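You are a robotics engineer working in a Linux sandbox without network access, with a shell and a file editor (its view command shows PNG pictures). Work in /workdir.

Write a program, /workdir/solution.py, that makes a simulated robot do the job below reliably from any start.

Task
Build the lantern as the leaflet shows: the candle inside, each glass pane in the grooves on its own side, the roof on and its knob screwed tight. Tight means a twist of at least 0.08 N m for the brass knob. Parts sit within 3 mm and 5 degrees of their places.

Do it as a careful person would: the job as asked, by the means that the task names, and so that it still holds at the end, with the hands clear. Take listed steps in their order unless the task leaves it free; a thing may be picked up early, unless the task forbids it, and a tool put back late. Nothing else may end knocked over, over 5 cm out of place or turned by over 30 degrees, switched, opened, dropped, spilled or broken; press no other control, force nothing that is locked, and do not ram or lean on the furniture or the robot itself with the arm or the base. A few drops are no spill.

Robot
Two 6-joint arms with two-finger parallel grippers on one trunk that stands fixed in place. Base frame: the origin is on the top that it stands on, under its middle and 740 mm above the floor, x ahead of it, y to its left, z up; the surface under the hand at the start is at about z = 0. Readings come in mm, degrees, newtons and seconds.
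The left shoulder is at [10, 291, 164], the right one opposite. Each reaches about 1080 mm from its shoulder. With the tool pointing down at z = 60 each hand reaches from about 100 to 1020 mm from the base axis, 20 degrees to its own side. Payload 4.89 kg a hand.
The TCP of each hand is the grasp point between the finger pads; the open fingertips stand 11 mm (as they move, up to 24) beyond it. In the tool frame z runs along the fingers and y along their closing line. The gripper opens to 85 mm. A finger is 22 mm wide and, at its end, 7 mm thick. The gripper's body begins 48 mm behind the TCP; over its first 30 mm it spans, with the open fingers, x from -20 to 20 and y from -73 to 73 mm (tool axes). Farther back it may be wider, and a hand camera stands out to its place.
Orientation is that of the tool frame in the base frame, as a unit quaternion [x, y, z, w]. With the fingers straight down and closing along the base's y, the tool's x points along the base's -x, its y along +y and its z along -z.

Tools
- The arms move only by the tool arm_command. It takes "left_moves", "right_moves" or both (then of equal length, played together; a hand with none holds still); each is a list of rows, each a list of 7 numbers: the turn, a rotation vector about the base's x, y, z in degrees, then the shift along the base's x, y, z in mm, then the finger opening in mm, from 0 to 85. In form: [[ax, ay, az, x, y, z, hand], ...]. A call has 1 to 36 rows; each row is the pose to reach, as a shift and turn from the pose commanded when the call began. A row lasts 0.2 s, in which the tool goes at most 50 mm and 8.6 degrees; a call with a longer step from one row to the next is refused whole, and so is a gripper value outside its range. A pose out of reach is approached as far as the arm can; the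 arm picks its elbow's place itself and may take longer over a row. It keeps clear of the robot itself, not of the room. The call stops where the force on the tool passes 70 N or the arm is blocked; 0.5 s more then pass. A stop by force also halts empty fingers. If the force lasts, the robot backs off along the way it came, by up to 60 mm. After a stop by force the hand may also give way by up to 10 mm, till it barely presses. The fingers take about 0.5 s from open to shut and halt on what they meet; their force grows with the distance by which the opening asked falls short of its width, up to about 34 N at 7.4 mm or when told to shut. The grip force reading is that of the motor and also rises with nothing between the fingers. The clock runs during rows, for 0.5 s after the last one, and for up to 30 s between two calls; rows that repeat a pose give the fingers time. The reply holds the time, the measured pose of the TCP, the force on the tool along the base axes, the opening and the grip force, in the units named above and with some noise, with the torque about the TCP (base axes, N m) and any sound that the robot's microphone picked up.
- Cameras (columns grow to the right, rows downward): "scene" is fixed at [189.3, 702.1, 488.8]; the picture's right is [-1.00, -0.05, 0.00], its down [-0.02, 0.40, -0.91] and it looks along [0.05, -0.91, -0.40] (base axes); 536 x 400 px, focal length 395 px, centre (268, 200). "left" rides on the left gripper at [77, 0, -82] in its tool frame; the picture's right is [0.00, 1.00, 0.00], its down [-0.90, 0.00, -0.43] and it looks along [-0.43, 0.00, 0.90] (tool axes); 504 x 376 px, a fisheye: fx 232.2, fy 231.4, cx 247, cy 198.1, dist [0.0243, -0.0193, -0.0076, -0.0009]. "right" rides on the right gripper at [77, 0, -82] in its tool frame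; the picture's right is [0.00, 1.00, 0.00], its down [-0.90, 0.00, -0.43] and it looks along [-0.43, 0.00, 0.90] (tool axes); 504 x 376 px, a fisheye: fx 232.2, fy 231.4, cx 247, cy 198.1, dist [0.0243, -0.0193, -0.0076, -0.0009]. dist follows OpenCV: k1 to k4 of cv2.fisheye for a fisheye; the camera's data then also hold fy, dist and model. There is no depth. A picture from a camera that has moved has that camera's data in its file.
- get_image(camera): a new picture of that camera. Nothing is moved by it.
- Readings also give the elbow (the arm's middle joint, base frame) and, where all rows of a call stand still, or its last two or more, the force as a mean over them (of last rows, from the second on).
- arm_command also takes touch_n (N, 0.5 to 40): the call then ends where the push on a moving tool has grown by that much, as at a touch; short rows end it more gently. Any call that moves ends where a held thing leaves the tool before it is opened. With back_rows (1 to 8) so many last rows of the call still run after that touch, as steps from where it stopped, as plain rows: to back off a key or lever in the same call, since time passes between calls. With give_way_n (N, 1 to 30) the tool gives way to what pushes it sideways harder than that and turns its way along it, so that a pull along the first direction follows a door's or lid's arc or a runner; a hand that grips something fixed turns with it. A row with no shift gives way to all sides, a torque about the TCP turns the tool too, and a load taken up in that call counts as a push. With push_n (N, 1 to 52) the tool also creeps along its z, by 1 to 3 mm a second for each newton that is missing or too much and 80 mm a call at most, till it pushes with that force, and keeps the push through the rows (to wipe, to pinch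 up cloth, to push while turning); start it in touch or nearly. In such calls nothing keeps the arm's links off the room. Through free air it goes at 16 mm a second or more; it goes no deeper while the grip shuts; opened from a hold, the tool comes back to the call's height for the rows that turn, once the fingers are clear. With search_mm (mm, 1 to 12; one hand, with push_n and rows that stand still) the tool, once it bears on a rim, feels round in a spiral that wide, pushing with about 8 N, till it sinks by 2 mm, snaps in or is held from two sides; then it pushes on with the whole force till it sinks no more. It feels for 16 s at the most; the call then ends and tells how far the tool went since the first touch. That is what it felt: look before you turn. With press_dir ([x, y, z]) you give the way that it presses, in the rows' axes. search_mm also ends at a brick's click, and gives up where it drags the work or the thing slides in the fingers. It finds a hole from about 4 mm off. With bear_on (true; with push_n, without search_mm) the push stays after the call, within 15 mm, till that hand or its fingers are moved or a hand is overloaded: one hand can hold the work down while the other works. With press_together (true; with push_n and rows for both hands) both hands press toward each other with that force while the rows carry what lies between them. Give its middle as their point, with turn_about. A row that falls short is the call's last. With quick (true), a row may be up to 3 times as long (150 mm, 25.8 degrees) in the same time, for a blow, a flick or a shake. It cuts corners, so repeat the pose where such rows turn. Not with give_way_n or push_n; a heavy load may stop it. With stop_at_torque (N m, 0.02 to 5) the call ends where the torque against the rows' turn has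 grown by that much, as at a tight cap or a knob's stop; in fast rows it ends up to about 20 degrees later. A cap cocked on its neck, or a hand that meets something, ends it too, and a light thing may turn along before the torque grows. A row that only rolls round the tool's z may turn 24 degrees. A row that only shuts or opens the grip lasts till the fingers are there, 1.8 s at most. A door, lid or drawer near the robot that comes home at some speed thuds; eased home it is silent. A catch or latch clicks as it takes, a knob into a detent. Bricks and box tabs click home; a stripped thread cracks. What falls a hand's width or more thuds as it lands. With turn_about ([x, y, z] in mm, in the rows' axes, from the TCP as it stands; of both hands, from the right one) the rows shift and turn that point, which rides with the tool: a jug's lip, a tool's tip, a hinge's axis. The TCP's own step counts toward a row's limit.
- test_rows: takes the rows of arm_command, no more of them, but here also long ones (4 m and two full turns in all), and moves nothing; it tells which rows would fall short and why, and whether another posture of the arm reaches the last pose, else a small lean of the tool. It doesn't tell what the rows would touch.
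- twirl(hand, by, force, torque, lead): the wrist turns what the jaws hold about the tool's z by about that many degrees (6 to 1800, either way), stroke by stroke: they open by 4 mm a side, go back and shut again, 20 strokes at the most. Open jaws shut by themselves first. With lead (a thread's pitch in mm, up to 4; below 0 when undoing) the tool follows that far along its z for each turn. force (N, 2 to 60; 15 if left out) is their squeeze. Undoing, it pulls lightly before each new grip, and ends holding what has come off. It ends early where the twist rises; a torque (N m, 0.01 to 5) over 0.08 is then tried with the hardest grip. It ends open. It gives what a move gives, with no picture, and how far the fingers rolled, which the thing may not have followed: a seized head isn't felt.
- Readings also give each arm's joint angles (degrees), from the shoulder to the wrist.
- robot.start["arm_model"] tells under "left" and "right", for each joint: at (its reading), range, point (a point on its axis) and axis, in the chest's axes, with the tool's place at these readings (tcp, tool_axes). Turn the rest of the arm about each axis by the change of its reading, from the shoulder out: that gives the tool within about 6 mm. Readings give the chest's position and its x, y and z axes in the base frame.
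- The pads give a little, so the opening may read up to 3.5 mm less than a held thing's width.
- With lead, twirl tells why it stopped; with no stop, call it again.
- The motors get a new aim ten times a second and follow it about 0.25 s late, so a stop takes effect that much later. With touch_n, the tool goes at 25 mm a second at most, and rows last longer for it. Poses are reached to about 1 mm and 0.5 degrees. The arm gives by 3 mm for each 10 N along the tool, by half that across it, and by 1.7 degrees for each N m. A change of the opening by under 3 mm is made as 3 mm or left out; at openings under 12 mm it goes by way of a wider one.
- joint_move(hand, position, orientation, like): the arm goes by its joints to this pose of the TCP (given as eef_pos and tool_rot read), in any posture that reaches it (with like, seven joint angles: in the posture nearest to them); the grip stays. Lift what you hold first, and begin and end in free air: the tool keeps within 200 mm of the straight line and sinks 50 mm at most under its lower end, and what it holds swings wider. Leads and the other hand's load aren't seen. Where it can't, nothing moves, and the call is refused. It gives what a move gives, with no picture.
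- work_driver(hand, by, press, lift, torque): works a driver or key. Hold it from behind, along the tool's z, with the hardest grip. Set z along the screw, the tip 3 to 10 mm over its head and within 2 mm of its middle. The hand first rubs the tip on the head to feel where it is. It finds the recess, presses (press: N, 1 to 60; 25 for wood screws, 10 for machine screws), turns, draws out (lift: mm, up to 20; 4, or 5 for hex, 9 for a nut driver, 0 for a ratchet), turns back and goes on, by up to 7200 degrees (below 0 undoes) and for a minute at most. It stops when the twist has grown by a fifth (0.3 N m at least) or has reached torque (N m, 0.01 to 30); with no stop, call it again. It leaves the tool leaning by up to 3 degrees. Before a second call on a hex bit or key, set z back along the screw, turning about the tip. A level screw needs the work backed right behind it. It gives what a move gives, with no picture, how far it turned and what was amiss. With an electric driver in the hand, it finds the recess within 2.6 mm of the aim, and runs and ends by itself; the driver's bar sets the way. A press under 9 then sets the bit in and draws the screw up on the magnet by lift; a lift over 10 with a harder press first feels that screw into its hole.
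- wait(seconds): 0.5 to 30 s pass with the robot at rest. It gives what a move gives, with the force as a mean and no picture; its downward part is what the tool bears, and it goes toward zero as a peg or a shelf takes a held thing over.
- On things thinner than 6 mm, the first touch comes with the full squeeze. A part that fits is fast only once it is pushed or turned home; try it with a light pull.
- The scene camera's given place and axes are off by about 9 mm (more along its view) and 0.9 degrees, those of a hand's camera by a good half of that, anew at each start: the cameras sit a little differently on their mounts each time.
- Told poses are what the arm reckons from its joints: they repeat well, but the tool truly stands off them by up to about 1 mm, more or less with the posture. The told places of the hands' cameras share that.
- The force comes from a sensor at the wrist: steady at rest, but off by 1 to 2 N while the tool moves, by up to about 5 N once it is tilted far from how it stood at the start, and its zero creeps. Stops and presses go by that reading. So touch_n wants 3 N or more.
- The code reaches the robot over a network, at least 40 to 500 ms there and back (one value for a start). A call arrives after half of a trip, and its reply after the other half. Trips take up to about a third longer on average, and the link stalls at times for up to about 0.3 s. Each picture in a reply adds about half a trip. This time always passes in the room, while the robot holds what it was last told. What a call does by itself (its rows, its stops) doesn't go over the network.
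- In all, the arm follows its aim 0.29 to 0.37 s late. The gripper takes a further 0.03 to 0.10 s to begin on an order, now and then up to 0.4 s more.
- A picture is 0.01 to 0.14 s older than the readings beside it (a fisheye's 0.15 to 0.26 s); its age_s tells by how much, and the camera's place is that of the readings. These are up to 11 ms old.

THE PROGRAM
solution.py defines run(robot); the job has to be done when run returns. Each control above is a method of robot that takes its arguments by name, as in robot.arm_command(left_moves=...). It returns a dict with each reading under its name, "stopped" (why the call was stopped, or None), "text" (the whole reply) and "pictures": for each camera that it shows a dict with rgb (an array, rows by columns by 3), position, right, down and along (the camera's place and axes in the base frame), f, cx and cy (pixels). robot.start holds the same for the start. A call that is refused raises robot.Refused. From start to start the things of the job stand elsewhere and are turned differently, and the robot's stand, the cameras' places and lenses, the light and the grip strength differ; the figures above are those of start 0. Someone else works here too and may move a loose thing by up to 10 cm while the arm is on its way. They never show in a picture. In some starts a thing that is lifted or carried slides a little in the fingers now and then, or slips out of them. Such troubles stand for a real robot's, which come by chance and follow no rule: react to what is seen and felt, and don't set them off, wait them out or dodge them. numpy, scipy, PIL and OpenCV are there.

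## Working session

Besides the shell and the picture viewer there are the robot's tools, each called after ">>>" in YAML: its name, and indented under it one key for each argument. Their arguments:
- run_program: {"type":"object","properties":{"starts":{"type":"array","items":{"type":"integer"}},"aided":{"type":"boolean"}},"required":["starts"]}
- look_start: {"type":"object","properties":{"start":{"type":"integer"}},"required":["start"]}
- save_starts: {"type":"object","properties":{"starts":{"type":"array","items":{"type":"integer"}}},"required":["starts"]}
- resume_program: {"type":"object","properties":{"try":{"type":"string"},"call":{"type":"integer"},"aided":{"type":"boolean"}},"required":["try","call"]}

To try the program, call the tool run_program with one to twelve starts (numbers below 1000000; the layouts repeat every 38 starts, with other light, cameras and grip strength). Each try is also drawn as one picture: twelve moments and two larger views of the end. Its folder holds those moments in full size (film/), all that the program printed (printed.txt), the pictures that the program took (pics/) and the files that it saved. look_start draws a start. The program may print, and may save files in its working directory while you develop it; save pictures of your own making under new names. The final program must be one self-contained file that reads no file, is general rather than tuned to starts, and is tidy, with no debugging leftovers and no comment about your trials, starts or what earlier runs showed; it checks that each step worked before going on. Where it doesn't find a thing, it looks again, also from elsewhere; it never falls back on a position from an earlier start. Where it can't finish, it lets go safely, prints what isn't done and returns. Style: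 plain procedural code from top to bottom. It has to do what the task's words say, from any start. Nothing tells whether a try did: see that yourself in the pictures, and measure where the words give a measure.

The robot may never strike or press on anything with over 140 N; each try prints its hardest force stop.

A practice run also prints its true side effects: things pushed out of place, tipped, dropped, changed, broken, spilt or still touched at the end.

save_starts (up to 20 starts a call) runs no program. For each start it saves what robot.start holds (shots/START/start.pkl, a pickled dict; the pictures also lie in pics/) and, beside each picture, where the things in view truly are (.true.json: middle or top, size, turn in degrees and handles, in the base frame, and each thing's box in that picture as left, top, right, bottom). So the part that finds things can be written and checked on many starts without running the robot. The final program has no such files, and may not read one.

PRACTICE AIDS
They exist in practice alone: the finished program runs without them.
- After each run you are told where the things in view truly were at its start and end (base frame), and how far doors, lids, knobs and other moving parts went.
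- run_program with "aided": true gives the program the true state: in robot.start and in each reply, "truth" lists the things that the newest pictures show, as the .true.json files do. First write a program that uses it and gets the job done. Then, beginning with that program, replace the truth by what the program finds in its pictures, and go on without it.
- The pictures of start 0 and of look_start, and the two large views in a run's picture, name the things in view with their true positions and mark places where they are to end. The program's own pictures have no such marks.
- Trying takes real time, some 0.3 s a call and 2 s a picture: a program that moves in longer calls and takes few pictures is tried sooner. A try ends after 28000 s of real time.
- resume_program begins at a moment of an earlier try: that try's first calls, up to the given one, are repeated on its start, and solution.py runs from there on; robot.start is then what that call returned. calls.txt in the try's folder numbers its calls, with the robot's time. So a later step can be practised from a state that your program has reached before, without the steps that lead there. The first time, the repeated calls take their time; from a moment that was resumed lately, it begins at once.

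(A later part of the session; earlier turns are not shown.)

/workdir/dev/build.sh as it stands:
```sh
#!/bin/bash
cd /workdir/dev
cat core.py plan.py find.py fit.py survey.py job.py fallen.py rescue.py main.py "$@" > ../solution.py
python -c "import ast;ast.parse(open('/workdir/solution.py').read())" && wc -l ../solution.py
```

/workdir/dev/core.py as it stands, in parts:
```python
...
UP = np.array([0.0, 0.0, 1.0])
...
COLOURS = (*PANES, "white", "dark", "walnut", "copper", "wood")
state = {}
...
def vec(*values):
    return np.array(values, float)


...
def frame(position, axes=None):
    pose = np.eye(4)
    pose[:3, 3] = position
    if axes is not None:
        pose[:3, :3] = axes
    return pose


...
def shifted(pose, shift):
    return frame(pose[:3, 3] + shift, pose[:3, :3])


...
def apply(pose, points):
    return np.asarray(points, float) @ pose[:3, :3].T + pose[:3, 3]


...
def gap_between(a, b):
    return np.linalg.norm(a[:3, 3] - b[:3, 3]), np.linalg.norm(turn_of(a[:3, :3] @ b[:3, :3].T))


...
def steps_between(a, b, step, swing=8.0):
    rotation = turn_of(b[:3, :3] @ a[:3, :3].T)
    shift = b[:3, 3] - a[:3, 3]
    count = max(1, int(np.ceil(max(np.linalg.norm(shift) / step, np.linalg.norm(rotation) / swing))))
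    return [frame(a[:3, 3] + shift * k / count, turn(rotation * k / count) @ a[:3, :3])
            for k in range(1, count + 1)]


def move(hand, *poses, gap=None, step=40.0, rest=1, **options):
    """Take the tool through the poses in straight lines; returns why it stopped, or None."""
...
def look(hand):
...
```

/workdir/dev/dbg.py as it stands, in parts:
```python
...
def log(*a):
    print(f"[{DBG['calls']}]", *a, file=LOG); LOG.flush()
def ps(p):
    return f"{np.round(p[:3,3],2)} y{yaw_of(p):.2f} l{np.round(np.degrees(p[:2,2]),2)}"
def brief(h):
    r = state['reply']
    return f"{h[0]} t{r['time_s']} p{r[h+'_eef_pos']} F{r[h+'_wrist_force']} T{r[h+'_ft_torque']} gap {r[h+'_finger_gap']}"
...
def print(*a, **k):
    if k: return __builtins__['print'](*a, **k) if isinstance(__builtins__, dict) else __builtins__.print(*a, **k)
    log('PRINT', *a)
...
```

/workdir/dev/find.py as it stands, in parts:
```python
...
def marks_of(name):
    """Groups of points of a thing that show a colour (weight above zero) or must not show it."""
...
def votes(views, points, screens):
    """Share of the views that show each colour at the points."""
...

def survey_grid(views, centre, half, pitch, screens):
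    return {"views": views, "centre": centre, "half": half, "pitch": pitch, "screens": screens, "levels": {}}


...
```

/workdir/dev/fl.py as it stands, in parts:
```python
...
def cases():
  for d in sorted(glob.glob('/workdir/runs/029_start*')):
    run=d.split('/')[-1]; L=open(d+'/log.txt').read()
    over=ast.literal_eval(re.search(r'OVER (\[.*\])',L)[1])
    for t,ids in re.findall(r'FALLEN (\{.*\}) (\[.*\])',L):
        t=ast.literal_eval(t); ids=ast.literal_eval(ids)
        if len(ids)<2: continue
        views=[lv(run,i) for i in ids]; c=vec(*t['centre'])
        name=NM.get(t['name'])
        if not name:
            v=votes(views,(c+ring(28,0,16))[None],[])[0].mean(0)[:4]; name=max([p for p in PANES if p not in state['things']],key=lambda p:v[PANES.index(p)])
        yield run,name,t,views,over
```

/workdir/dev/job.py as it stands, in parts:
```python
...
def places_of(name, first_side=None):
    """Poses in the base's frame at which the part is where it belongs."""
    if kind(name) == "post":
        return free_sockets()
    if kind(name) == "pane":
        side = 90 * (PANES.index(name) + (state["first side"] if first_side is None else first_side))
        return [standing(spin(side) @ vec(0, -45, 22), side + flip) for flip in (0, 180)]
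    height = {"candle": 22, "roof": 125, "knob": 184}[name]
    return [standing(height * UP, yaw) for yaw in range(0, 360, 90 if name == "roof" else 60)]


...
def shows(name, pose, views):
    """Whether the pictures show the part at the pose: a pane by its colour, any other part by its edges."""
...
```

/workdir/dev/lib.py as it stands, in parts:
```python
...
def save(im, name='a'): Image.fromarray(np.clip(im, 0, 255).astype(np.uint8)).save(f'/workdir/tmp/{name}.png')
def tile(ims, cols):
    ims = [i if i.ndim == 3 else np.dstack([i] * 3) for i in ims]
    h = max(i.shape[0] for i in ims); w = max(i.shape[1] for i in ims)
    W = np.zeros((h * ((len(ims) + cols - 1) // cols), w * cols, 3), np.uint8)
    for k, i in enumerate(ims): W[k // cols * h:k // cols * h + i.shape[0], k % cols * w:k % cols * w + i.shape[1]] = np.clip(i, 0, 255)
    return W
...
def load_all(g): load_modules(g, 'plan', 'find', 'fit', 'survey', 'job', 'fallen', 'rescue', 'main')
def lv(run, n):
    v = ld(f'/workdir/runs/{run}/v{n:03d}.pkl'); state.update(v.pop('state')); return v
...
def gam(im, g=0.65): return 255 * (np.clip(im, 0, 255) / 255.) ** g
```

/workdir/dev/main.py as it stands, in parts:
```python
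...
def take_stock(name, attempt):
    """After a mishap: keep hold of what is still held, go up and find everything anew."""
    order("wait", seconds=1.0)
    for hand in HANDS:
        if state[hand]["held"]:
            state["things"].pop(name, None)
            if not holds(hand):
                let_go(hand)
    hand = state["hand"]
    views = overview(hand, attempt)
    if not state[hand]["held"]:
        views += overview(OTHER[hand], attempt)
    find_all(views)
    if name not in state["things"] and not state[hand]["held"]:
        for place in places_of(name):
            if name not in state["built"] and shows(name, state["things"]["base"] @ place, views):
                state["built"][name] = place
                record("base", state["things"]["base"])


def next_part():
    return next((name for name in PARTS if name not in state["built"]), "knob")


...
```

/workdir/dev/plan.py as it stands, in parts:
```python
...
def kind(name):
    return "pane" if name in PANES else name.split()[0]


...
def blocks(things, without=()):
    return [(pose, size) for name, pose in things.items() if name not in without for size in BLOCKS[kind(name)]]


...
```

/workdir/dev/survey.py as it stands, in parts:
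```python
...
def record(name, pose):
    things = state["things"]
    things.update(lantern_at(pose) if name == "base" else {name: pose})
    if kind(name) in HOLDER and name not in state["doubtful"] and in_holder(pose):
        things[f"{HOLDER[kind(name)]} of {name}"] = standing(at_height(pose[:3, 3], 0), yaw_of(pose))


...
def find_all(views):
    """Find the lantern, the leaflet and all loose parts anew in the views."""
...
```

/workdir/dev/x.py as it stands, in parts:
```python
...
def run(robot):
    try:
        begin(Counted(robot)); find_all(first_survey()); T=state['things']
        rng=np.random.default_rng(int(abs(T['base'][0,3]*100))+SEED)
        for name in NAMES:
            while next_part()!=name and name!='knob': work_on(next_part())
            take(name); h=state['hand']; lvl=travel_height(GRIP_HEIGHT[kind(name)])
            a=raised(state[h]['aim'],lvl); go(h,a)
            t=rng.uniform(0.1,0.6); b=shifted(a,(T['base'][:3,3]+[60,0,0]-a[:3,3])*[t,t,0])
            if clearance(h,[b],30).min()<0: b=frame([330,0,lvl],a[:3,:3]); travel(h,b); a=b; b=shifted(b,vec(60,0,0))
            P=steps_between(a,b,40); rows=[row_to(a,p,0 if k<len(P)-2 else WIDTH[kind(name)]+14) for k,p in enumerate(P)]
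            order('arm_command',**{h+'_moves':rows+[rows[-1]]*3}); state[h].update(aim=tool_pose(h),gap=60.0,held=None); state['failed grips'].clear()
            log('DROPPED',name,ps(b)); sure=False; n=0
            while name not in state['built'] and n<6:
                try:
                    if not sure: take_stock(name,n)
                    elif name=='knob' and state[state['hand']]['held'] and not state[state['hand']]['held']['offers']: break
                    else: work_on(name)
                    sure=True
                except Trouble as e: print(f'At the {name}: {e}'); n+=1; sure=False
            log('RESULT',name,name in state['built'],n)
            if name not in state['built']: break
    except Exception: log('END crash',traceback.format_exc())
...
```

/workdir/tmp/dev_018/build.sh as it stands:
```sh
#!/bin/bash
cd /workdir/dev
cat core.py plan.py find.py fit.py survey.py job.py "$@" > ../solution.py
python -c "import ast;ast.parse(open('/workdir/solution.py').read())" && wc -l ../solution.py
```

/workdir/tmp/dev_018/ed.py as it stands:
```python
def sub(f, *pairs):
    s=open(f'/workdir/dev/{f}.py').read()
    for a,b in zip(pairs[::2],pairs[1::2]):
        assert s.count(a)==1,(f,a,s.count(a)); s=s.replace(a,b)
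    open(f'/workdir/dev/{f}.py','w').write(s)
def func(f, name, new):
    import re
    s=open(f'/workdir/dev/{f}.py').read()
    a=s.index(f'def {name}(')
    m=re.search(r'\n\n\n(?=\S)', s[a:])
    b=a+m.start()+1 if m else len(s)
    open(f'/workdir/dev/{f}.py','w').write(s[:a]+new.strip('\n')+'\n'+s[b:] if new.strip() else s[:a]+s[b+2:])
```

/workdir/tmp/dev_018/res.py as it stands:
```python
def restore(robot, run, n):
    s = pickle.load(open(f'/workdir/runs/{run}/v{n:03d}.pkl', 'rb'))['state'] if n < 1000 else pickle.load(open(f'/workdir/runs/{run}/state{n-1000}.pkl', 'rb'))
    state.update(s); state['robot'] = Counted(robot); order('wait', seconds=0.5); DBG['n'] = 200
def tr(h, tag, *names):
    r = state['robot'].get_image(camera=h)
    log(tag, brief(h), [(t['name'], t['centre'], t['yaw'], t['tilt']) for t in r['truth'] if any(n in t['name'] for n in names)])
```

View /workdir/runs/030_start10/film.png

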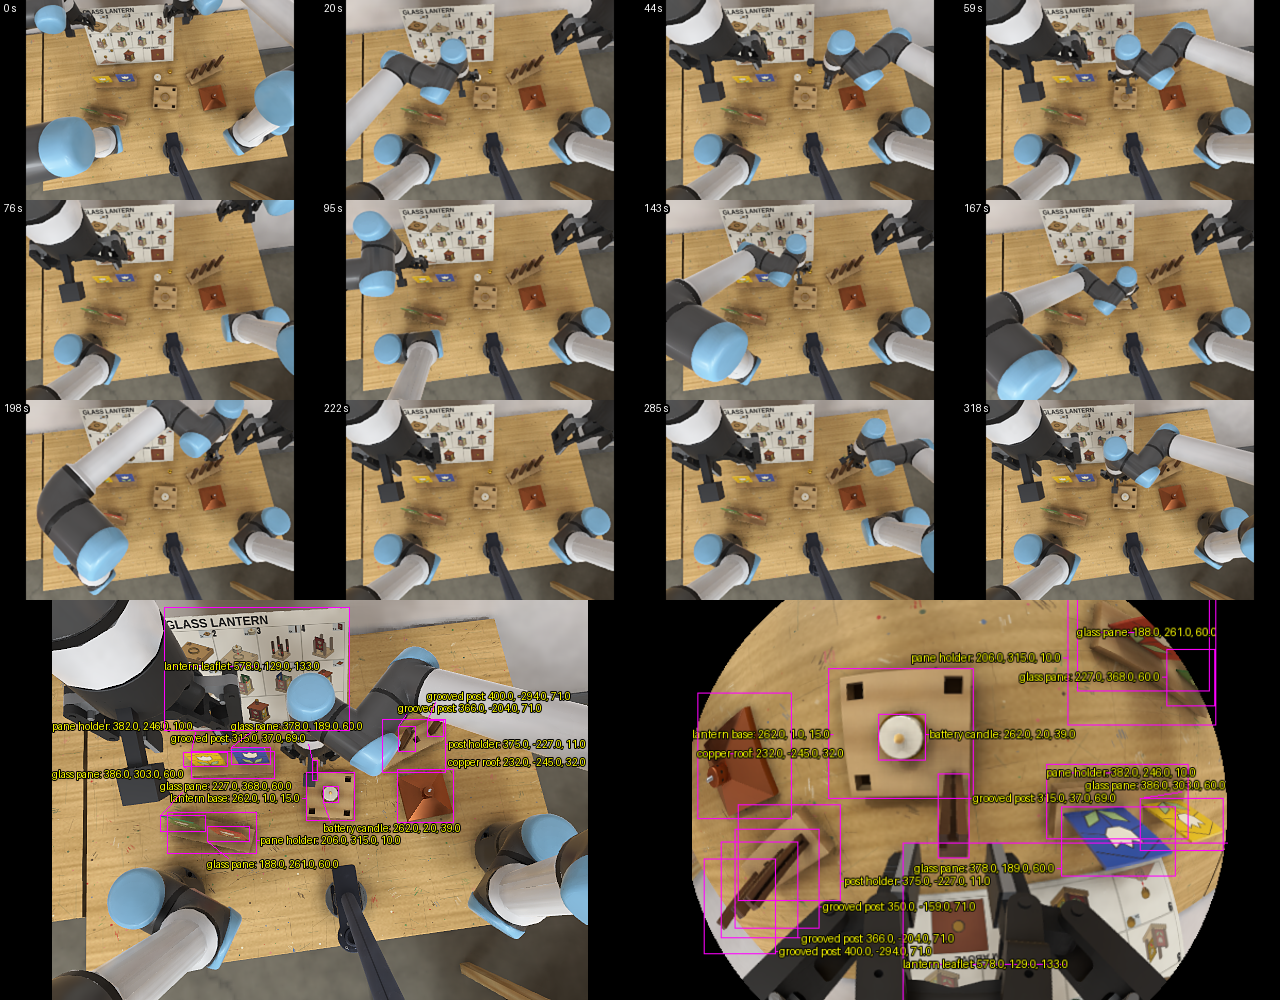

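```bash
cd /workdir; cd dev; cat > t.py <<'E'
from lib import *
import re,ast
load_all(globals())
def mark_score(name,pose,views):
    screens=blocks(state['things'],[name])
    return sum(w*votes(views,apply(pose,p)[None],screens)[...,COLOURS.index(c)].mean() for c,w,p in marks_of(name))
import collections; out=collections.defaultdict(list)
for d in sorted(glob.glob('/workdir/runs/02[378]_start*')+glob.glob('/workdir/runs/030_start*')):
    run=d.split('/')[-1]; L=open(d+'/log.txt').read()
    for ids in re.findall(r'FIND (\[.*\])',L)[1:3]:
        ids=ast.literal_eval(ids)
        if len(ids)<7: continue
        views=[lv(run,i) for i in ids]; state.setdefault('doubtful',set())
        try: find_all(views)
        except Trouble: continue
        T=state['things']; nx=next_part()
        for n,pl in state['built'].items():
            if 'roof' in state['built'] and n not in ('roof','knob'): continue
            if n=='candle' and len(state['built'])>1: continue
            out[kind(n),True].append(mark_score(n,T[n],views))
        if nx not in state['built'] and ('first side' in state or kind(nx)!='pane'):
            for pl in places_of(nx)[:4 if kind(nx)=='post' else 1]: out[kind(nx),False].append(mark_score(nx,T['base']@pl,views))
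for k in sorted(out): print(k,np.round(np.sort(out[k]),2))
E
python t.py
```

```text
('candle', False) [0. 0. 0. 0.]
('candle', True) [0.9  0.92 0.95]
('knob', False) [0. 0. 0.]
('pane', False) [0.   0.   0.   0.   0.   0.   0.   0.02 0.83]
('pane', True) [0.62 0.74 0.75 0.75 0.77 0.8  0.82 0.82 0.83 0.84 0.85 0.85]
('post', False) [-0.05  0.    0.01  0.02  0.03  0.03  0.03  0.05  0.06  0.08  0.11  0.11  0.11  0.11  0.12  0.13  0.17  0.2   0.2 ]
('post', True) [0.49 0.5  0.5  0.5  0.52 0.53 0.54 0.57 0.59 0.59 0.59 0.61 0.61 0.61 0.62 0.63 0.64 0.65 0.67 0.67 0.68 0.69 0.69 0.69 0.71 0.72 0.72 0.73 0.74 0.74 0.75 0.75 0.75 0.75 0.76 0.78 0.78 0.78 0.78
 0.79 0.8  0.82 0.85 0.86 0.86]
('roof', False) [-0.]
('roof', True) [0.88 0.9  0.91]
```

```bash
cd /workdir/dev; sed -i "s/out\[kind(nx),False\].append(mark_score(nx,T\['base'\]@pl,views))/out[kind(nx),False].append(mark_score(nx,T['base']@pl,views)); (out[kind(nx),False][-1]>0.4) and print(run,ids,nx,[t['centre'] for v in views for t in v['truth'] if t['name']=='glass pane' and abs(t['centre'][2]-76)<3][:6],np.round(apply(T['base']@pl,54*UP)))/; \$d" t.py; python t.py
python - <<'E'
from ed import *
sub('find','''def survey_grid(''','''def mark_score(name, pose, views):
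    """How well the thing's marks match the pictures at this pose."""
    screens = blocks(state["things"], [name])
    return sum(weight * votes(views, apply(pose, points)[None], screens)[..., COLOURS.index(colour)].mean()
               for colour, weight, points in marks_of(name))


def survey_grid(''')
sub('main','''shows(name, state["things"]["base"] @ place, views):''','''mark_score(name, state["things"]["base"] @ place, views) > 0.35:''')
sub('x','''t=rng.uniform(0.1,0.6); b=shifted(a,(T['base'][:3,3]+[60,0,0]-a[:3,3])*[t,t,0])''','''d=(T['base'][:3,3]-a[:3,3])*[1,1,0]; n=np.linalg.norm(d); b=shifted(a,d/n*rng.uniform(50,max(60,n-60))+vec(*rng.normal(0,15,2),0))''',
'P=steps_between(a,b,40)','P=steps_between(a,b,min(30,gap_between(a,b)[0]/5))')
E
./build.sh dbg.py x.py
```

```text
027_start68 [66, 67, 68, 69, 70, 71, 72, 73] red [[271.0, -6.0, 76.0], [271.0, -6.0, 76.0], [271.0, -6.0, 76.0], [271.0, -6.0, 76.0], [271.0, -6.0, 76.0], [271.0, -6.0, 76.0]] [271.  -4.  76.]
1765 ../solution.py
```

>>> run_program:
  starts: [10,11,19]
  aided: true

```text
start 10: the program ran to its end; ended at 316 s after 189 calls; force stops 0; side effects: none; picture: runs/031_start10/film.png
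truly, at the start (base frame, mm): lantern base middle [262.0, 1.0, 15.0], turned -101.0 degrees; grooved post middle [350.0, -159.0, 71.0], turned 110.0 degrees; grooved post middle [367.0, -204.0, 71.0], turned -160.0 degrees; grooved post middle [383.0, -249.0, 71.0], turned 110.0 degrees; grooved post middle [400.0, -294.0, 71.0], turned -160.0 degrees; battery candle middle [380.0, 26.0, 17.0], turned 0.0 degrees; glass pane middle [188.0, 261.0, 60.0], turned -110.0 degrees; glass pane middle [386.0, 303.0, 60.0], turned -95.0 degrees; glass pane middle [227.0, 368.0, 60.0], turned -110.0 degrees; glass pane middle [378.0, 189.0, 60.0], turned -95.0 degrees; copper roof middle [232.0, -245.0, 32.0], turned 93.0 degrees; brass knob middle [403.0, -45.0, 13.0], turned 6.0 degrees; lantern leaflet middle [578.0, 129.0, 133.0], turned -94.0 degrees; post holder middle [375.0, -227.0, 11.0], turned -70.0 degrees; pane holder middle [382.0, 246.0, 10.0], turned -95.0 degrees; pane holder middle [206.0, 315.0, 10.0], turned -110.0 degrees
truly, at the end (base frame, mm): lantern base middle [262.0, 2.0, 15.0], turned -101.0 degrees; grooved post middle [350.0, -159.0, 71.0], turned 110.0 degrees; grooved post middle [226.0, 54.0, 69.0], turned -101.0 degrees; grooved post middle [383.0, -249.0, 71.0], turned 110.0 degrees; grooved post middle [400.0, -294.0, 71.0], turned -160.0 degrees; battery candle middle [261.0, 1.0, 39.0], turned 19.0 degrees; glass pane middle [188.0, 261.0, 60.0], turned -110.0 degrees; glass pane middle [386.0, 303.0, 60.0], turned -95.0 degrees; glass pane middle [227.0, 368.0, 60.0], turned -110.0 degrees; glass pane middle [378.0, 189.0, 60.0], turned -95.0 degrees; copper roof middle [232.0, -245.0, 32.0], turned 93.0 degrees; brass knob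 middle [403.0, -45.0, 13.0], turned 6.0 degrees; pane holder middle [382.0, 246.0, 10.0], turned -95.0 degrees; pane holder middle [206.0, 315.0, 10.0], turned -110.0 degrees; post holder middle [375.0, -227.0, 11.0], turned -70.0 degrees; lantern leaflet middle [578.0, 129.0, 133.0], turned -94.0 degrees

start 11: the program ran to its end; ended at 400 s after 233 calls; force stops 0; side effects: none; picture: runs/031_start11/film.png
truly, at the start (base frame, mm): lantern base middle [170.0, 163.0, 15.0], turned 142.0 degrees; grooved post middle [326.0, -62.0, 71.0], turned 93.0 degrees; grooved post middle [329.0, -110.0, 71.0], turned -177.0 degrees; grooved post middle [332.0, -158.0, 71.0], turned 93.0 degrees; grooved post middle [334.0, -206.0, 71.0], turned -177.0 degrees; battery candle middle [398.0, -294.0, 17.0], turned -16.0 degrees; glass pane middle [277.0, 319.0, 60.0], turned -88.0 degrees; glass pane middle [404.0, 251.0, 60.0], turned -109.0 degrees; glass pane middle [273.0, 433.0, 60.0], turned -88.0 degrees; glass pane middle [369.0, 143.0, 60.0], turned -109.0 degrees; copper roof middle [139.0, -122.0, 32.0], turned 133.0 degrees; brass knob middle [378.0, 32.0, 13.0], turned -63.0 degrees; lantern leaflet middle [600.0, 126.0, 133.0], turned -98.0 degrees; pane holder middle [387.0, 197.0, 10.0], turned -109.0 degrees; post holder middle [330.0, -134.0, 11.0], turned -87.0 degrees; pane holder middle [274.0, 376.0, 10.0], turned -88.0 degrees
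truly, at the end (base frame, mm): lantern base middle [170.0, 163.0, 15.0], turned 142.0 degrees; grooved post middle [327.0, -62.0, 71.0], turned 93.0 degrees; grooved post middle [178.0, 100.0, 69.0], turned 51.0 degrees; grooved post middle [332.0, -158.0, 71.0], turned 93.0 degrees; battery candle middle [170.0, 163.0, 39.0], turned -23.0 degrees; glass pane middle [277.0, 319.0, 60.0], turned -88.0 degrees; glass pane middle [404.0, 251.0, 60.0], turned -109.0 degrees; glass pane middle [273.0, 433.0, 60.0], turned -88.0 degrees; glass pane middle [369.0, 143.0, 60.0], turned -109.0 degrees; copper roof middle [139.0, -122.0, 32.0], turned 133.0 degrees; brass knob middle [378.0, 32.0, 13.0], turned -63.0 degrees; pane holder middle [387.0, 197.0, 10.0], turned -109.0 degrees; post holder middle [331.0, -134.0, 11.0], turned -87.0 degrees; pane holder middle [274.0, 376.0, 10.0], turned -88.0 degrees; lantern leaflet middle [600.0, 126.0, 133.0], turned -98.0 degrees

start 19: the program ran to its end; ended at 1124 s after 529 calls; force stops 0; side effects: none; picture: runs/031_start19/film.png
truly, at the start (base frame, mm): lantern base middle [107.0, 167.0, 15.0], turned -1.0 degrees; grooved post middle [324.0, -86.0, 71.0], turned 93.0 degrees; grooved post middle [326.0, -134.0, 71.0], turned -177.0 degrees; grooved post middle [328.0, -182.0, 71.0], turned 93.0 degrees; grooved post middle [331.0, -230.0, 71.0], turned -177.0 degrees; battery candle middle [252.0, 33.0, 17.0], turned 168.0 degrees; glass pane middle [229.0, 267.0, 60.0], turned -89.0 degrees; glass pane middle [348.0, 316.0, 60.0], turned -95.0 degrees; glass pane middle [228.0, 381.0, 60.0], turned -89.0 degrees; glass pane middle [341.0, 202.0, 60.0], turned -95.0 degrees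; copper roof middle [88.0, -167.0, 32.0], turned -143.0 degrees; brass knob middle [211.0, 91.0, 13.0], turned 77.0 degrees; lantern leaflet middle [536.0, 75.0, 133.0], turned -82.0 degrees; post holder middle [327.0, -158.0, 11.0], turned -87.0 degrees; pane holder middle [344.0, 259.0, 10.0], turned -95.0 degrees; pane holder middle [227.0, 324.0, 10.0], turned -89.0 degrees
truly, at the end (base frame, mm): lantern base middle [107.0, 167.0, 15.0], turned -1.0 degrees; grooved post middle [324.0, -86.0, 71.0], turned 93.0 degrees; grooved post middle [196.0, 139.0, 8.0], turned 168.0 degrees; grooved post middle [328.0, -182.0, 71.0], turned 93.0 degrees; grooved post middle [331.0, -230.0, 71.0], turned -177.0 degrees; battery candle middle [108.0, 166.0, 39.0], turned 168.0 degrees; glass pane middle [229.0, 267.0, 60.0], turned -89.0 degrees; glass pane middle [348.0, 316.0, 60.0], turned -95.0 degrees; glass pane middle [341.0, 202.0, 60.0], turned -95.0 degrees; copper roof middle [88.0, -167.0, 32.0], turned -143.0 degrees; brass knob middle [211.0, 91.0, 13.0], turned 77.0 degrees; pane holder middle [227.0, 324.0, 10.0], turned -89.0 degrees; pane holder middle [344.0, 259.0, 10.0], turned -95.0 degrees; post holder middle [327.0, -158.0, 11.0], turned -87.0 degrees; lantern leaflet middle [536.0, 75.0, 133.0], turned -82.0 degrees
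```

```bash
cd /workdir; cat > dev/rs.sh <<'E'
#!/bin/bash
# rescue log: rs.sh RUN START [nlines] [skip]
sed -n '/DROPPED/,$p' /workdir/runs/$1_start$2/log.txt | grep -vE "found |FIND|STOCK|s4 q|weight|ODD|plan |  fit base" | cut -c1-${W:-190} | tail -n +${4:-1} | head -${3:-30}
E
chmod +x dev/rs.sh; for s in 10 11 19; do echo == $s; dev/rs.sh 031 $s 34; done
```

```text
== 10
[122] DROPPED post 1 [327.89 -51.99 274.  ] y109.20 l[ 0. -0.]
[157] missing []
[157] SPOT post 1 [  80. -420.   14.] yaw 78 score 0.10
[157] TAKE post 1 cpu 79
[161]   fit post 1 v[36] s2 q[0.9] d[0.01 0.01 0.  ] r[0.  0.  0.3] [ 342.37 -101.56    0.  ] y8.39 l[0. 0.] | err [ 1.4  0.4 -0. ] yaw 0.4 tilt 0
[165]   fit post 1 v[37] s2 q[0.88] d[-0.13  0.33  0.  ] r[ 0.    0.   -0.75] [ 341.79 -101.44    0.  ] y8.45 l[0. 0.] | err [ 0.8  0.6 -0. ] yaw 0.4 tilt 0
[165]   grooves [0.15 0.06 1.09 1.48]
[171]   ends post 1 v38 d[0.4 0. ] pitch -0.0 | err [ 0.7  0.2 -0. ] yaw 0.2 tilt 0
[171]   fit post 1 v[38] s0 q[0.78] d[-0.35  0.    0.  ] r[ 0.    0.   -0.07] [ 342.15 -101.72    0.  ] y-171.90 l[-0.11 -0.07] | err [1.  0.2 0. ] yaw 0.1 tilt 0
[173] PUT right grip [  0.34  -0.61 110.  ] y-89.93 l[ 0.   -0.24]
[177]   ends post 1 v39 d[0. 0.] pitch 0.0 | err [ 1.   0.3 -0.7] yaw -0.3 tilt 0
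[177]   fit post 1 v[39] s0 q[0.91] d[ 0.05 -0.   -0.  ] r[ 0.   -0.11  0.01] [321.93  -9.43 164.3 ] y-101.33 l[ 0.09 -0.15] | err [ 1.   0.4 -0.7] yaw -0.3 tilt 0
[181]   ends post 1 v40 d[0. 0.] pitch -0.0 | err [0.4 0.5 0. ] yaw -0.3 tilt 0
[181]   fit post 1 v[40] s0 q[0.83] d[ 0.09  0.   -0.  ] r[ 0.   -0.06  0.02] [224.34  40.58  87.  ] y-101.30 l[ 0.08 -0.09] | err [0.4 0.5 0. ] yaw -0.3 tilt 0
[185]   peck post 1 off [-0.4  0.2] -> above -0.5 r t312.0 p[226.5, 53.9, 113.5] F[0.5, -0.5, 1.1] T[0.04, 0.06, 0.0] gap 15.9
[189]   fit post 1 v[41] s2 q[0.89] d[-0.64 -0.33  0.  ] r[0.   0.   0.23] [226.55  54.91   4.  ] y-100.75 l[0. 0.] | err [ 0.6  0.9 -0. ] yaw 0.2 tilt 0
[189]   shows post 1 True False
[189] RESULT post 1 True 0
== 11
[117] DROPPED post 1 [217.48  34.82 274.  ] y92.80 l[-0. -0.]
[152] missing ['post 1']
[152] SPOT post 1 [244.  76.  14.] yaw 90 score 0.93
[166]   search post 1 [36, 37, 38] [244.2  75.6  12.6] tilt 89.2 | err [-0.8  2.6  4.6] yaw -0.1 tilt 90
[174]   search post 1 [36, 37, 38, 39, 40] [245.4  71.5  11.7] tilt 90.4 | err [ 0.4 -1.5  3.7] yaw 0.3 tilt 90
[174]   fit post 1 v[36, 37, 38, 39, 40] s3 q[0.24 0.59 0.51 0.58 0.47] d[ 2.25 -2.52  1.91] r[-2.18 -0.62  5.53] [245.52   8.35   8.78] y179.60 l[-0.97 57.26] | err [-0.6  0.3  2.7] yaw -0.
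[174]   top [1.66 1.46 1.52 1.19 1.95]
[174] PICK post 1 tilt 88.3
[179]   fit post 1 v[41] s2 q[0.76] d[ 1.57 -0.04  0.64] r[-0.02 -1.41 -0.  ] [243.93   8.94  10.62] y179.55 l[ 0.45 57.29] | err [-0.6  0.9  2.6] yaw -0.4 tilt 90
[184]   picked True l t326.3 p[244.5, 73.5, 55.8] F[0.0, 0.4, -0.6] T[-0.05, 0.0, -0.02] gap 16.0
[184] HAND OVER l t326.3 p[244.5, 73.5, 55.8] F[0.0, 0.4, -0.6] T[-0.05, 0.0, -0.02] gap 16.0 [ 0.   15.36 65.  ] y-90.00 l[  0.  -57.3]
[190]   fit post 1 v[42] s2 q[0.47] d[-0.32 -0.03  0.  ] r[-0.    0.   -0.01] [397.78  -8.29 285.18] y94.49 l[-0.06 -0.23] | err [-2.3  2.4  1.2] yaw 34.5 tilt 0
[194]   fit post 1 v[43] s2 q[0.57] d[ 0.05  0.18 -0.  ] r[-0.   -0.    1.32] [400.82 -10.23 285.18] y134.65 l[-0.06 -0.23] | err [0.7 0.5 1.2] yaw -15.3 tilt 0
[194]   grooves [1.07 0.2  0.27 0.69]
[198]   fit post 1 v[44] s2 q[0.66] d[-0.06 -0.03  0.  ] r[-0.   -0.    0.68] [401.18  -9.6  285.18] y65.68 l[-0.06 -0.23] | err [1.1 1.1 1.2] yaw 5.7 tilt 0
[202]   fit post 1 v[45] s2 q[0.6] d[-0.43  1.49  0.  ] r[-0.    0.   -3.58] [399.57  -9.6  285.18] y62.71 l[-0.06 -0.23] | err [-0.5  1.1  1.2] yaw 2.7 tilt 0
[202]   grooves [1.63 2.01 0.11 0.04]
[212]   ends post 1 v46 d[0.4 0. ] pitch -0.0 | err [0.  0.8 0.8] yaw 0.7 tilt 0
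[212]   fit post 1 v[46] s0 q[0.59] d[ 0.11 -0.   -0.  ] r[-0.    0.   -0.07] [400.05 -10.05 284.78] y62.66 l[ 0.02 -0.04] | err [0.1 0.9 0.8] yaw 0.7 tilt 0
[212]   handed r t372.0 p[399.2, -9.8, 394.6] F[0.1, -0.2, 0.5] T[0.02, 0.01, 0.02] gap 16.4
[212] PUT right grip [ -0.12   0.95 109.82] y90.07 l[0.   0.06]
[216]   ends post 1 v47 d[ 0.1 -1.2] pitch -0.2 | err [-0.2  0.4  0.3] yaw 1.0 tilt 0
[216]   fit post 1 v[47] s0 q[0.68] d[-0.01  0.   -0.  ] r[-0.    0.05  0.01] [218.08 125.29 162.28] y52.04 l[-0.22  0.11] | err [-0.2  0.4  0.3] yaw 1.0 tilt 0
[220]   ends post 1 v48 d[ 0.1 -0.4] pitch -0.2 | err [ 0.6 -0.1 -0.1] yaw 1.0 tilt 0
[220]   fit post 1 v[48] s0 q[0.68] d[ 0.02 -0.   -0.  ] r[-0.   -0.01  0.02] [186.62 109.8   85.88] y52.04 l[-0.05  0.13] | err [ 0.6 -0.1 -0.1] yaw 1.0 tilt 0
[229]   peck post 1 off [-0.4  0.2] -> above -0.5 r t395.5 p[177.7, 100.3, 114.9] F[-0.2, -0.7, 1.7] T[-0.04, 0.03, 0.02] gap 16.0
[233]   fit post 1 v[49] s2 q[0.99] d[0.37 1.02 0.  ] r[ 0.    0.   -0.49] [177.74 100.3    4.  ] y51.45 l[0. 0.] | err [-0.3  0.3  0. ] yaw 0.4 tilt 0
[233]   shows post 1 True False
[233] RESULT post 1 True 0
== 19
[123] DROPPED post 1 [163.41  69.93 274.  ] y92.92 l[ 0. -0.]
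[158] missing ['post 1']
[158] SPOT post 1 [196. 140.  14.] yaw 84 score 0.90
[172]   search post 1 [36, 37, 38] [195.4 138.2  11.6] tilt 89.0 | err [-0.6 -0.8  3.6] yaw 5.9 tilt 90
[180]   search post 1 [36, 37, 38, 39, 40] [196.4 137.3  12.8] tilt 88.6 | err [ 0.4 -1.7  4.8] yaw 6.3 tilt 90
[180]   fit post 1 v[36, 37, 38, 39, 40] s3 q[0.25 0.5  0.52 0.42 0.56] d[2.21 3.82 1.45] r[ 2.92 -0.48  2.87] [187.26  74.28  12.74] y173.74 l[ 6.7 56.9] | err [-1.1 -0.2  4.1] yaw 5.7 tilt
[180]   top [0.92 0.43 0.58 0.73 0.  ]
[180] PICK post 1 tilt 90.6
[185]   fit post 1 v[41] s2 q[0.74] d[0.6  0.02 1.21] r[-0.   -0.78 -0.  ] [186.8   75.55  12.08] y172.50 l[ 7.48 56.81] | err [-0.7  1.   4.1] yaw 4.5 tilt 90
[193] PRINT At the post 1: the post 1 is not between the fingers
[229] missing ['post 1']
[229] SPOT post 1 [196. 140.  14.] yaw 84 score 0.90
[243]   search post 1 [50, 51, 52] [196.  141.3  10.9] tilt 90.4 | err [-0.   2.3  2.9] yaw 5.0 tilt 90
[251]   search post 1 [50, 51, 52, 53, 54] [197.3 138.   12.1] tilt 89.5 | err [ 1.3 -1.   4.1] yaw 7.1 tilt 90
[251]   fit post 1 v[50, 51, 52, 53, 54] s3 q[0.28 0.53 0.54 0.39 0.44] d[ 3.07  2.98 -0.1 ] r[ 1.79 -1.02  4.06] [188.04  73.38  11.94] y173.85 l[ 6.34 56.94] | err [-0.8 -1.   3.6] yaw 5.9
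[251]   top [0.88 0.54 0.62 1.01 0.  ]
[251] PICK post 1 tilt 90.3
[256]   fit post 1 v[55] s2 q[0.68] d[1.27 0.02 1.69] r[ 0.   -1.18 -0.  ] [186.96  75.2   11.63] y172.47 l[ 7.51 56.8 ] | err [-0.5  0.6  3.6] yaw 4.5 tilt 90
[260] PRINT At the post 1: the post 1 is not between the fingers
[296] missing ['post 1']
[296] SPOT post 1 [196. 136.  14.] yaw 84 score 0.90
[310]   search post 1 [64, 65, 66] [195.7 137.1  10.4] tilt 89.9 | err [-0.3 -1.9  2.4] yaw 5.0 tilt 90
[318]   search post 1 [64, 65, 66, 67, 68] [196.9 137.7  12.5] tilt 89.2 | err [ 0.9 -1.3  4.5] yaw 7.1 tilt 90
[318]   fit post 1 v[64, 65, 66, 67, 68] s3 q[0.35 0.47 0.54 0.46 0.51] d[ 3.16  3.39 -0.01] r[ 2.23 -1.15  3.33] [187.56  73.18  12.07] y173.67 l[ 6.48 56.93] | err [-1.1 -1.2  3.8] yaw 5.7
[318]   top [0.88 0.53 0.61 0.64 0.  ]
[318] PICK post 1 tilt 90.2
[323]   fit post 1 v[69] s2 q[0.69] d[0.94 0.03 2.05] r[ 0.   -0.91  0.  ] [186.86  75.33  11.85] y172.59 l[ 7.39 56.82] | err [-0.8  0.8  3.8] yaw 4.6 tilt 90
[327] PRINT At the post 1: the post 1 is not between the fingers
[363] missing []
[363] SPOT post 1 [196. 140.  14.] yaw 84 score 0.87
[377]   search post 1 [78, 79, 80] [196.4 141.7  11.3] tilt 90.6 | err [0.4 2.7 3.3] yaw 5.5 tilt 90
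[385]   search post 1 [78, 79, 80, 81, 82] [197.  141.7  14. ] tilt 87.6 | err [1.  2.7 6. ] yaw 5.4 tilt 90
[385]   fit post 1 v[78, 79, 80, 81, 82] s3 q[0.37 0.49 0.35 0.39 0.5 ] d[ 2.07  4.25 -0.31] r[3.42 0.16 3.38] [187.68  76.86  12.87] y173.72 l[ 6.47 56.93] | err [-1.   2.4  4.6] yaw 5.7 ti
[385]   top [0.94 0.45 0.54 0.69 0.  ]
```

```bash
cd /workdir; sed -n '186,194p' runs/031_start19/calls.txt | cut -c1-260; grep -n "STOCK" runs/031_start19/log.txt | cut -c1-200; cd dev; cat > t.py <<'E'
from lib import *
load_all(globals())
ims=[gam(lv('031_start19',i)['rgb']) for i in (39,40,41)]+[gam(lv('031_start11',i)['rgb']) for i in (42,43,44)]
save(tile(ims,3))
E
python t.py
```

```text
186 380.6 s arm_command
187 381.9 s arm_command
188 383.3 s arm_command
189 384.6 s arm_command
190 385.9 s arm_command
191 387.4 s arm_command
192 388.7 s arm_command
193 390.5 s arm_command
194 392.3 s wait
69:[123] STOCK l t240.8 p[162.9, 70.0, 274.0] F[0.0, -1.2, -0.2] T[0.15, -0.01, 0.01] gap 30.0 None
107:[193] STOCK l t390.5 p[195.4, 140.2, 41.0] F[0.6, -0.5, 0.4] T[0.07, 0.08, 0.01] gap 0.0 post 1
142:[260] STOCK l t534.6 p[195.1, 139.5, 41.2] F[0.2, -1.1, 0.0] T[0.13, 0.03, 0.01] gap 0.0 post 1
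183:[327] STOCK l t685.7 p[195.1, 140.1, 41.1] F[1.3, -0.5, 0.8] T[0.05, 0.18, 0.0] gap 0.0 post 1
218:[394] STOCK l t831.3 p[195.6, 140.2, 41.3] F[0.3, -0.1, -0.2] T[0.0, 0.03, 0.02] gap 0.0 post 1
253:[462] STOCK l t975.9 p[195.2, 140.3, 41.0] F[0.8, -0.8, -0.3] T[0.09, 0.11, 0.01] gap 0.0 post 1
```

View /workdir/tmp/a.png

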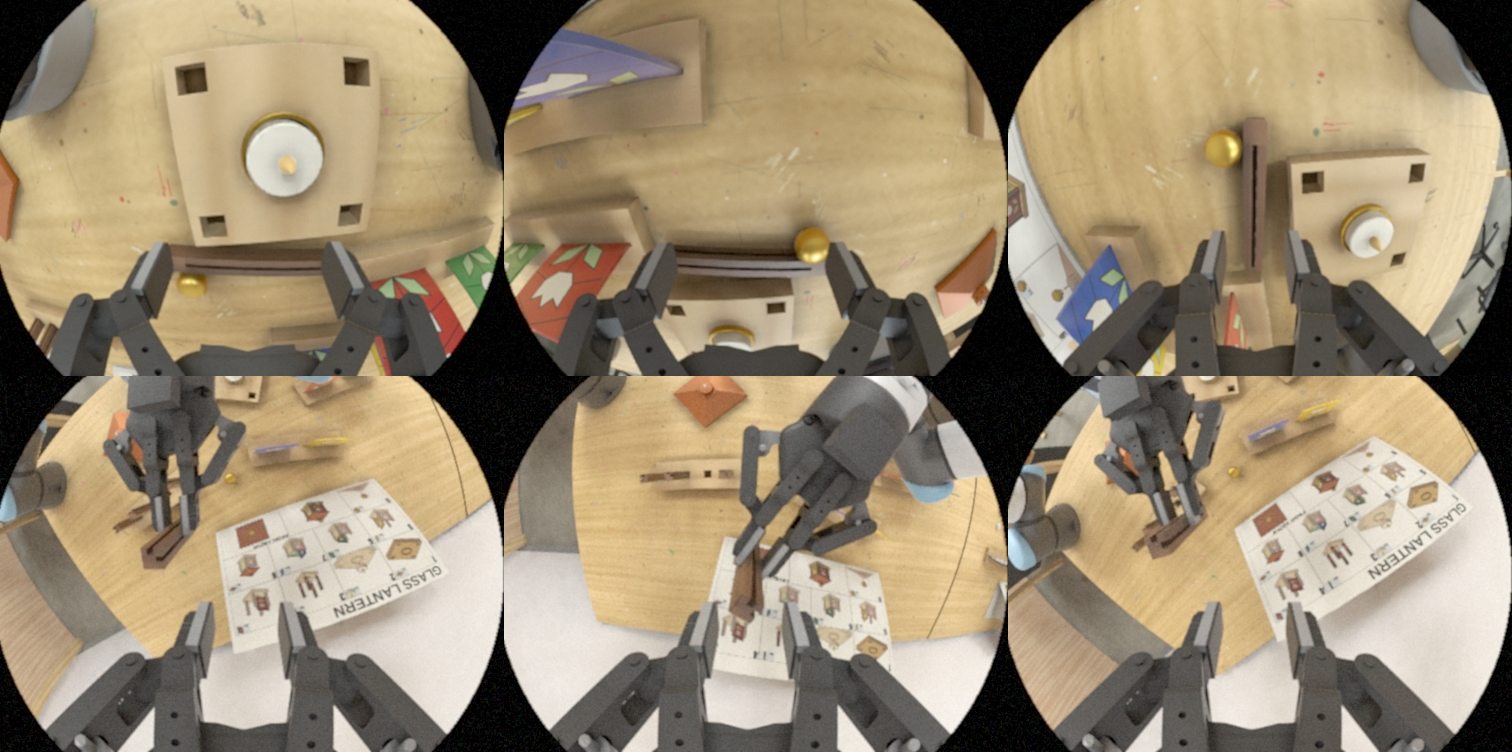

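```bash
cd /workdir/dev; cp x.py xdrop.py; cat > y.py <<'E'
def run(robot):
    try:
        restore(robot,'031_start19',41); h=state['hand']; log(brief(h), ps(state[h]['aim']), state[h]['gap'])
        a=state[h]['aim']
        for d in (30,38,41,44,47,50,53):
            r=move(h,a@frame(d*UP),step=2,touch_n=4); log(d,r,brief(h))
        tr(h,'t','post','base'); look(h)
    except Exception: log(traceback.format_exc())
E
./build.sh dbg.py res.py y.py
```

```text
1753 ../solution.py
```

>>> resume_program:
  try: "031_start19"
  call: 185
  aided: true

```text
start 19: the program ran to its end; ended at 396 s after 11 calls; force stops 0; side effects: lantern base is still touched; picture: runs/032_start19/film.png
truly, at the start (base frame, mm): lantern base middle [107.0, 167.0, 15.0], turned -1.0 degrees; grooved post middle [324.0, -86.0, 71.0], turned 93.0 degrees; grooved post middle [326.0, -134.0, 71.0], turned -177.0 degrees; grooved post middle [328.0, -182.0, 71.0], turned 93.0 degrees; grooved post middle [331.0, -230.0, 71.0], turned -177.0 degrees; battery candle middle [252.0, 33.0, 17.0], turned 168.0 degrees; glass pane middle [229.0, 267.0, 60.0], turned -89.0 degrees; glass pane middle [348.0, 316.0, 60.0], turned -95.0 degrees; glass pane middle [228.0, 381.0, 60.0], turned -89.0 degrees; glass pane middle [341.0, 202.0, 60.0], turned -95.0 degrees; copper roof middle [88.0, -167.0, 32.0], turned -143.0 degrees; brass knob middle [211.0, 91.0, 13.0], turned 77.0 degrees; lantern leaflet middle [536.0, 75.0, 133.0], turned -82.0 degrees; post holder middle [327.0, -158.0, 11.0], turned -87.0 degrees; pane holder middle [344.0, 259.0, 10.0], turned -95.0 degrees; pane holder middle [227.0, 324.0, 10.0], turned -89.0 degrees
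truly, at the end (base frame, mm): lantern base middle [107.0, 167.0, 15.0], turned -1.0 degrees; grooved post middle [324.0, -86.0, 71.0], turned 93.0 degrees; grooved post middle [196.0, 139.0, 8.0], turned 168.0 degrees; grooved post middle [328.0, -182.0, 71.0], turned 93.0 degrees; grooved post middle [331.0, -230.0, 71.0], turned -177.0 degrees; battery candle middle [108.0, 166.0, 39.0], turned 168.0 degrees; glass pane middle [229.0, 267.0, 60.0], turned -89.0 degrees; glass pane middle [348.0, 316.0, 60.0], turned -95.0 degrees; glass pane middle [341.0, 202.0, 60.0], turned -95.0 degrees; copper roof middle [88.0, -167.0, 32.0], turned -143.0 degrees; brass knob middle [211.0, 91.0, 13.0], turned 77.0 degrees; pane holder middle [227.0, 324.0, 10.0], turned -89.0 degrees; pane holder middle [344.0, 259.0, 10.0], turned -95.0 degrees; post holder middle [327.0, -158.0, 11.0], turned -87.0 degrees; lantern leaflet middle [536.0, 75.0, 133.0], turned -82.0 degrees
```

```bash
cd /workdir; cat $(ls -d runs/032*)/log.txt | cut -c1-260
```

```text
[1] l t380.4 p[195.2, 138.9, 84.1] F[-0.1, -0.8, -0.4] T[0.1, -0.01, 0.01] gap 34.0 [194.87 138.83  84.06] y-96.72 l[-0.  0.] 34
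[2] 30 None l t384.6 p[195.2, 138.5, 53.9] F[0.4, -1.2, 0.7] T[0.16, 0.06, 0.0] gap 34.0
[3] 38 None l t386.5 p[195.3, 139.0, 46.2] F[0.4, -0.6, 0.1] T[0.07, 0.06, 0.03] gap 34.0
[4] 41 None l t388.0 p[195.0, 138.8, 43.1] F[0.0, 0.0, -0.1] T[0.0, 0.01, 0.01] gap 34.0
[5] 44 None l t389.6 p[195.3, 138.8, 40.2] F[0.8, -0.8, 0.9] T[0.1, 0.11, 0.01] gap 34.0
[6] 47 stopped in row 3 (left hand): the force on the tool changed by as much as was asked; the commanded pose now lies on the row's line, as far along as the tool got l t391.0 p[195.3, 138.7, 39.2] F[0.1, -1.2, 1.2] T[0.11, 0.03, 0.02] gap 34.0
[7] 50 stopped in row 3 (left hand): the force on the tool changed by as much as was asked; the commanded pose now lies on the row's line, as far along as the tool got l t392.4 p[195.3, 138.7, 39.2] F[0.7, -0.8, 0.9] T[0.07, 0.1, 0.02] gap 34.0
[8] 53 stopped in row 3 (left hand): the force on the tool changed by as much as was asked; the commanded pose now lies on the row's line, as far along as the tool got l t393.8 p[195.4, 138.7, 39.2] F[0.3, -1.3, 1.3] T[0.13, 0.06, 0.02] gap 34.0
[9] t l t393.8 p[195.4, 138.7, 39.2] F[0.3, -1.3, 1.3] T[0.13, 0.06, 0.02] gap 34.0 [('lantern base', [107.0, 167.0, 15.0], -1.0, 0), ('grooved post', [324.0, -86.0, 71.0], 93.0, 0), ('grooved post', [196.0, 139.0, 8.0], 168.0, 90), ('grooved post', [328.0, -1
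```

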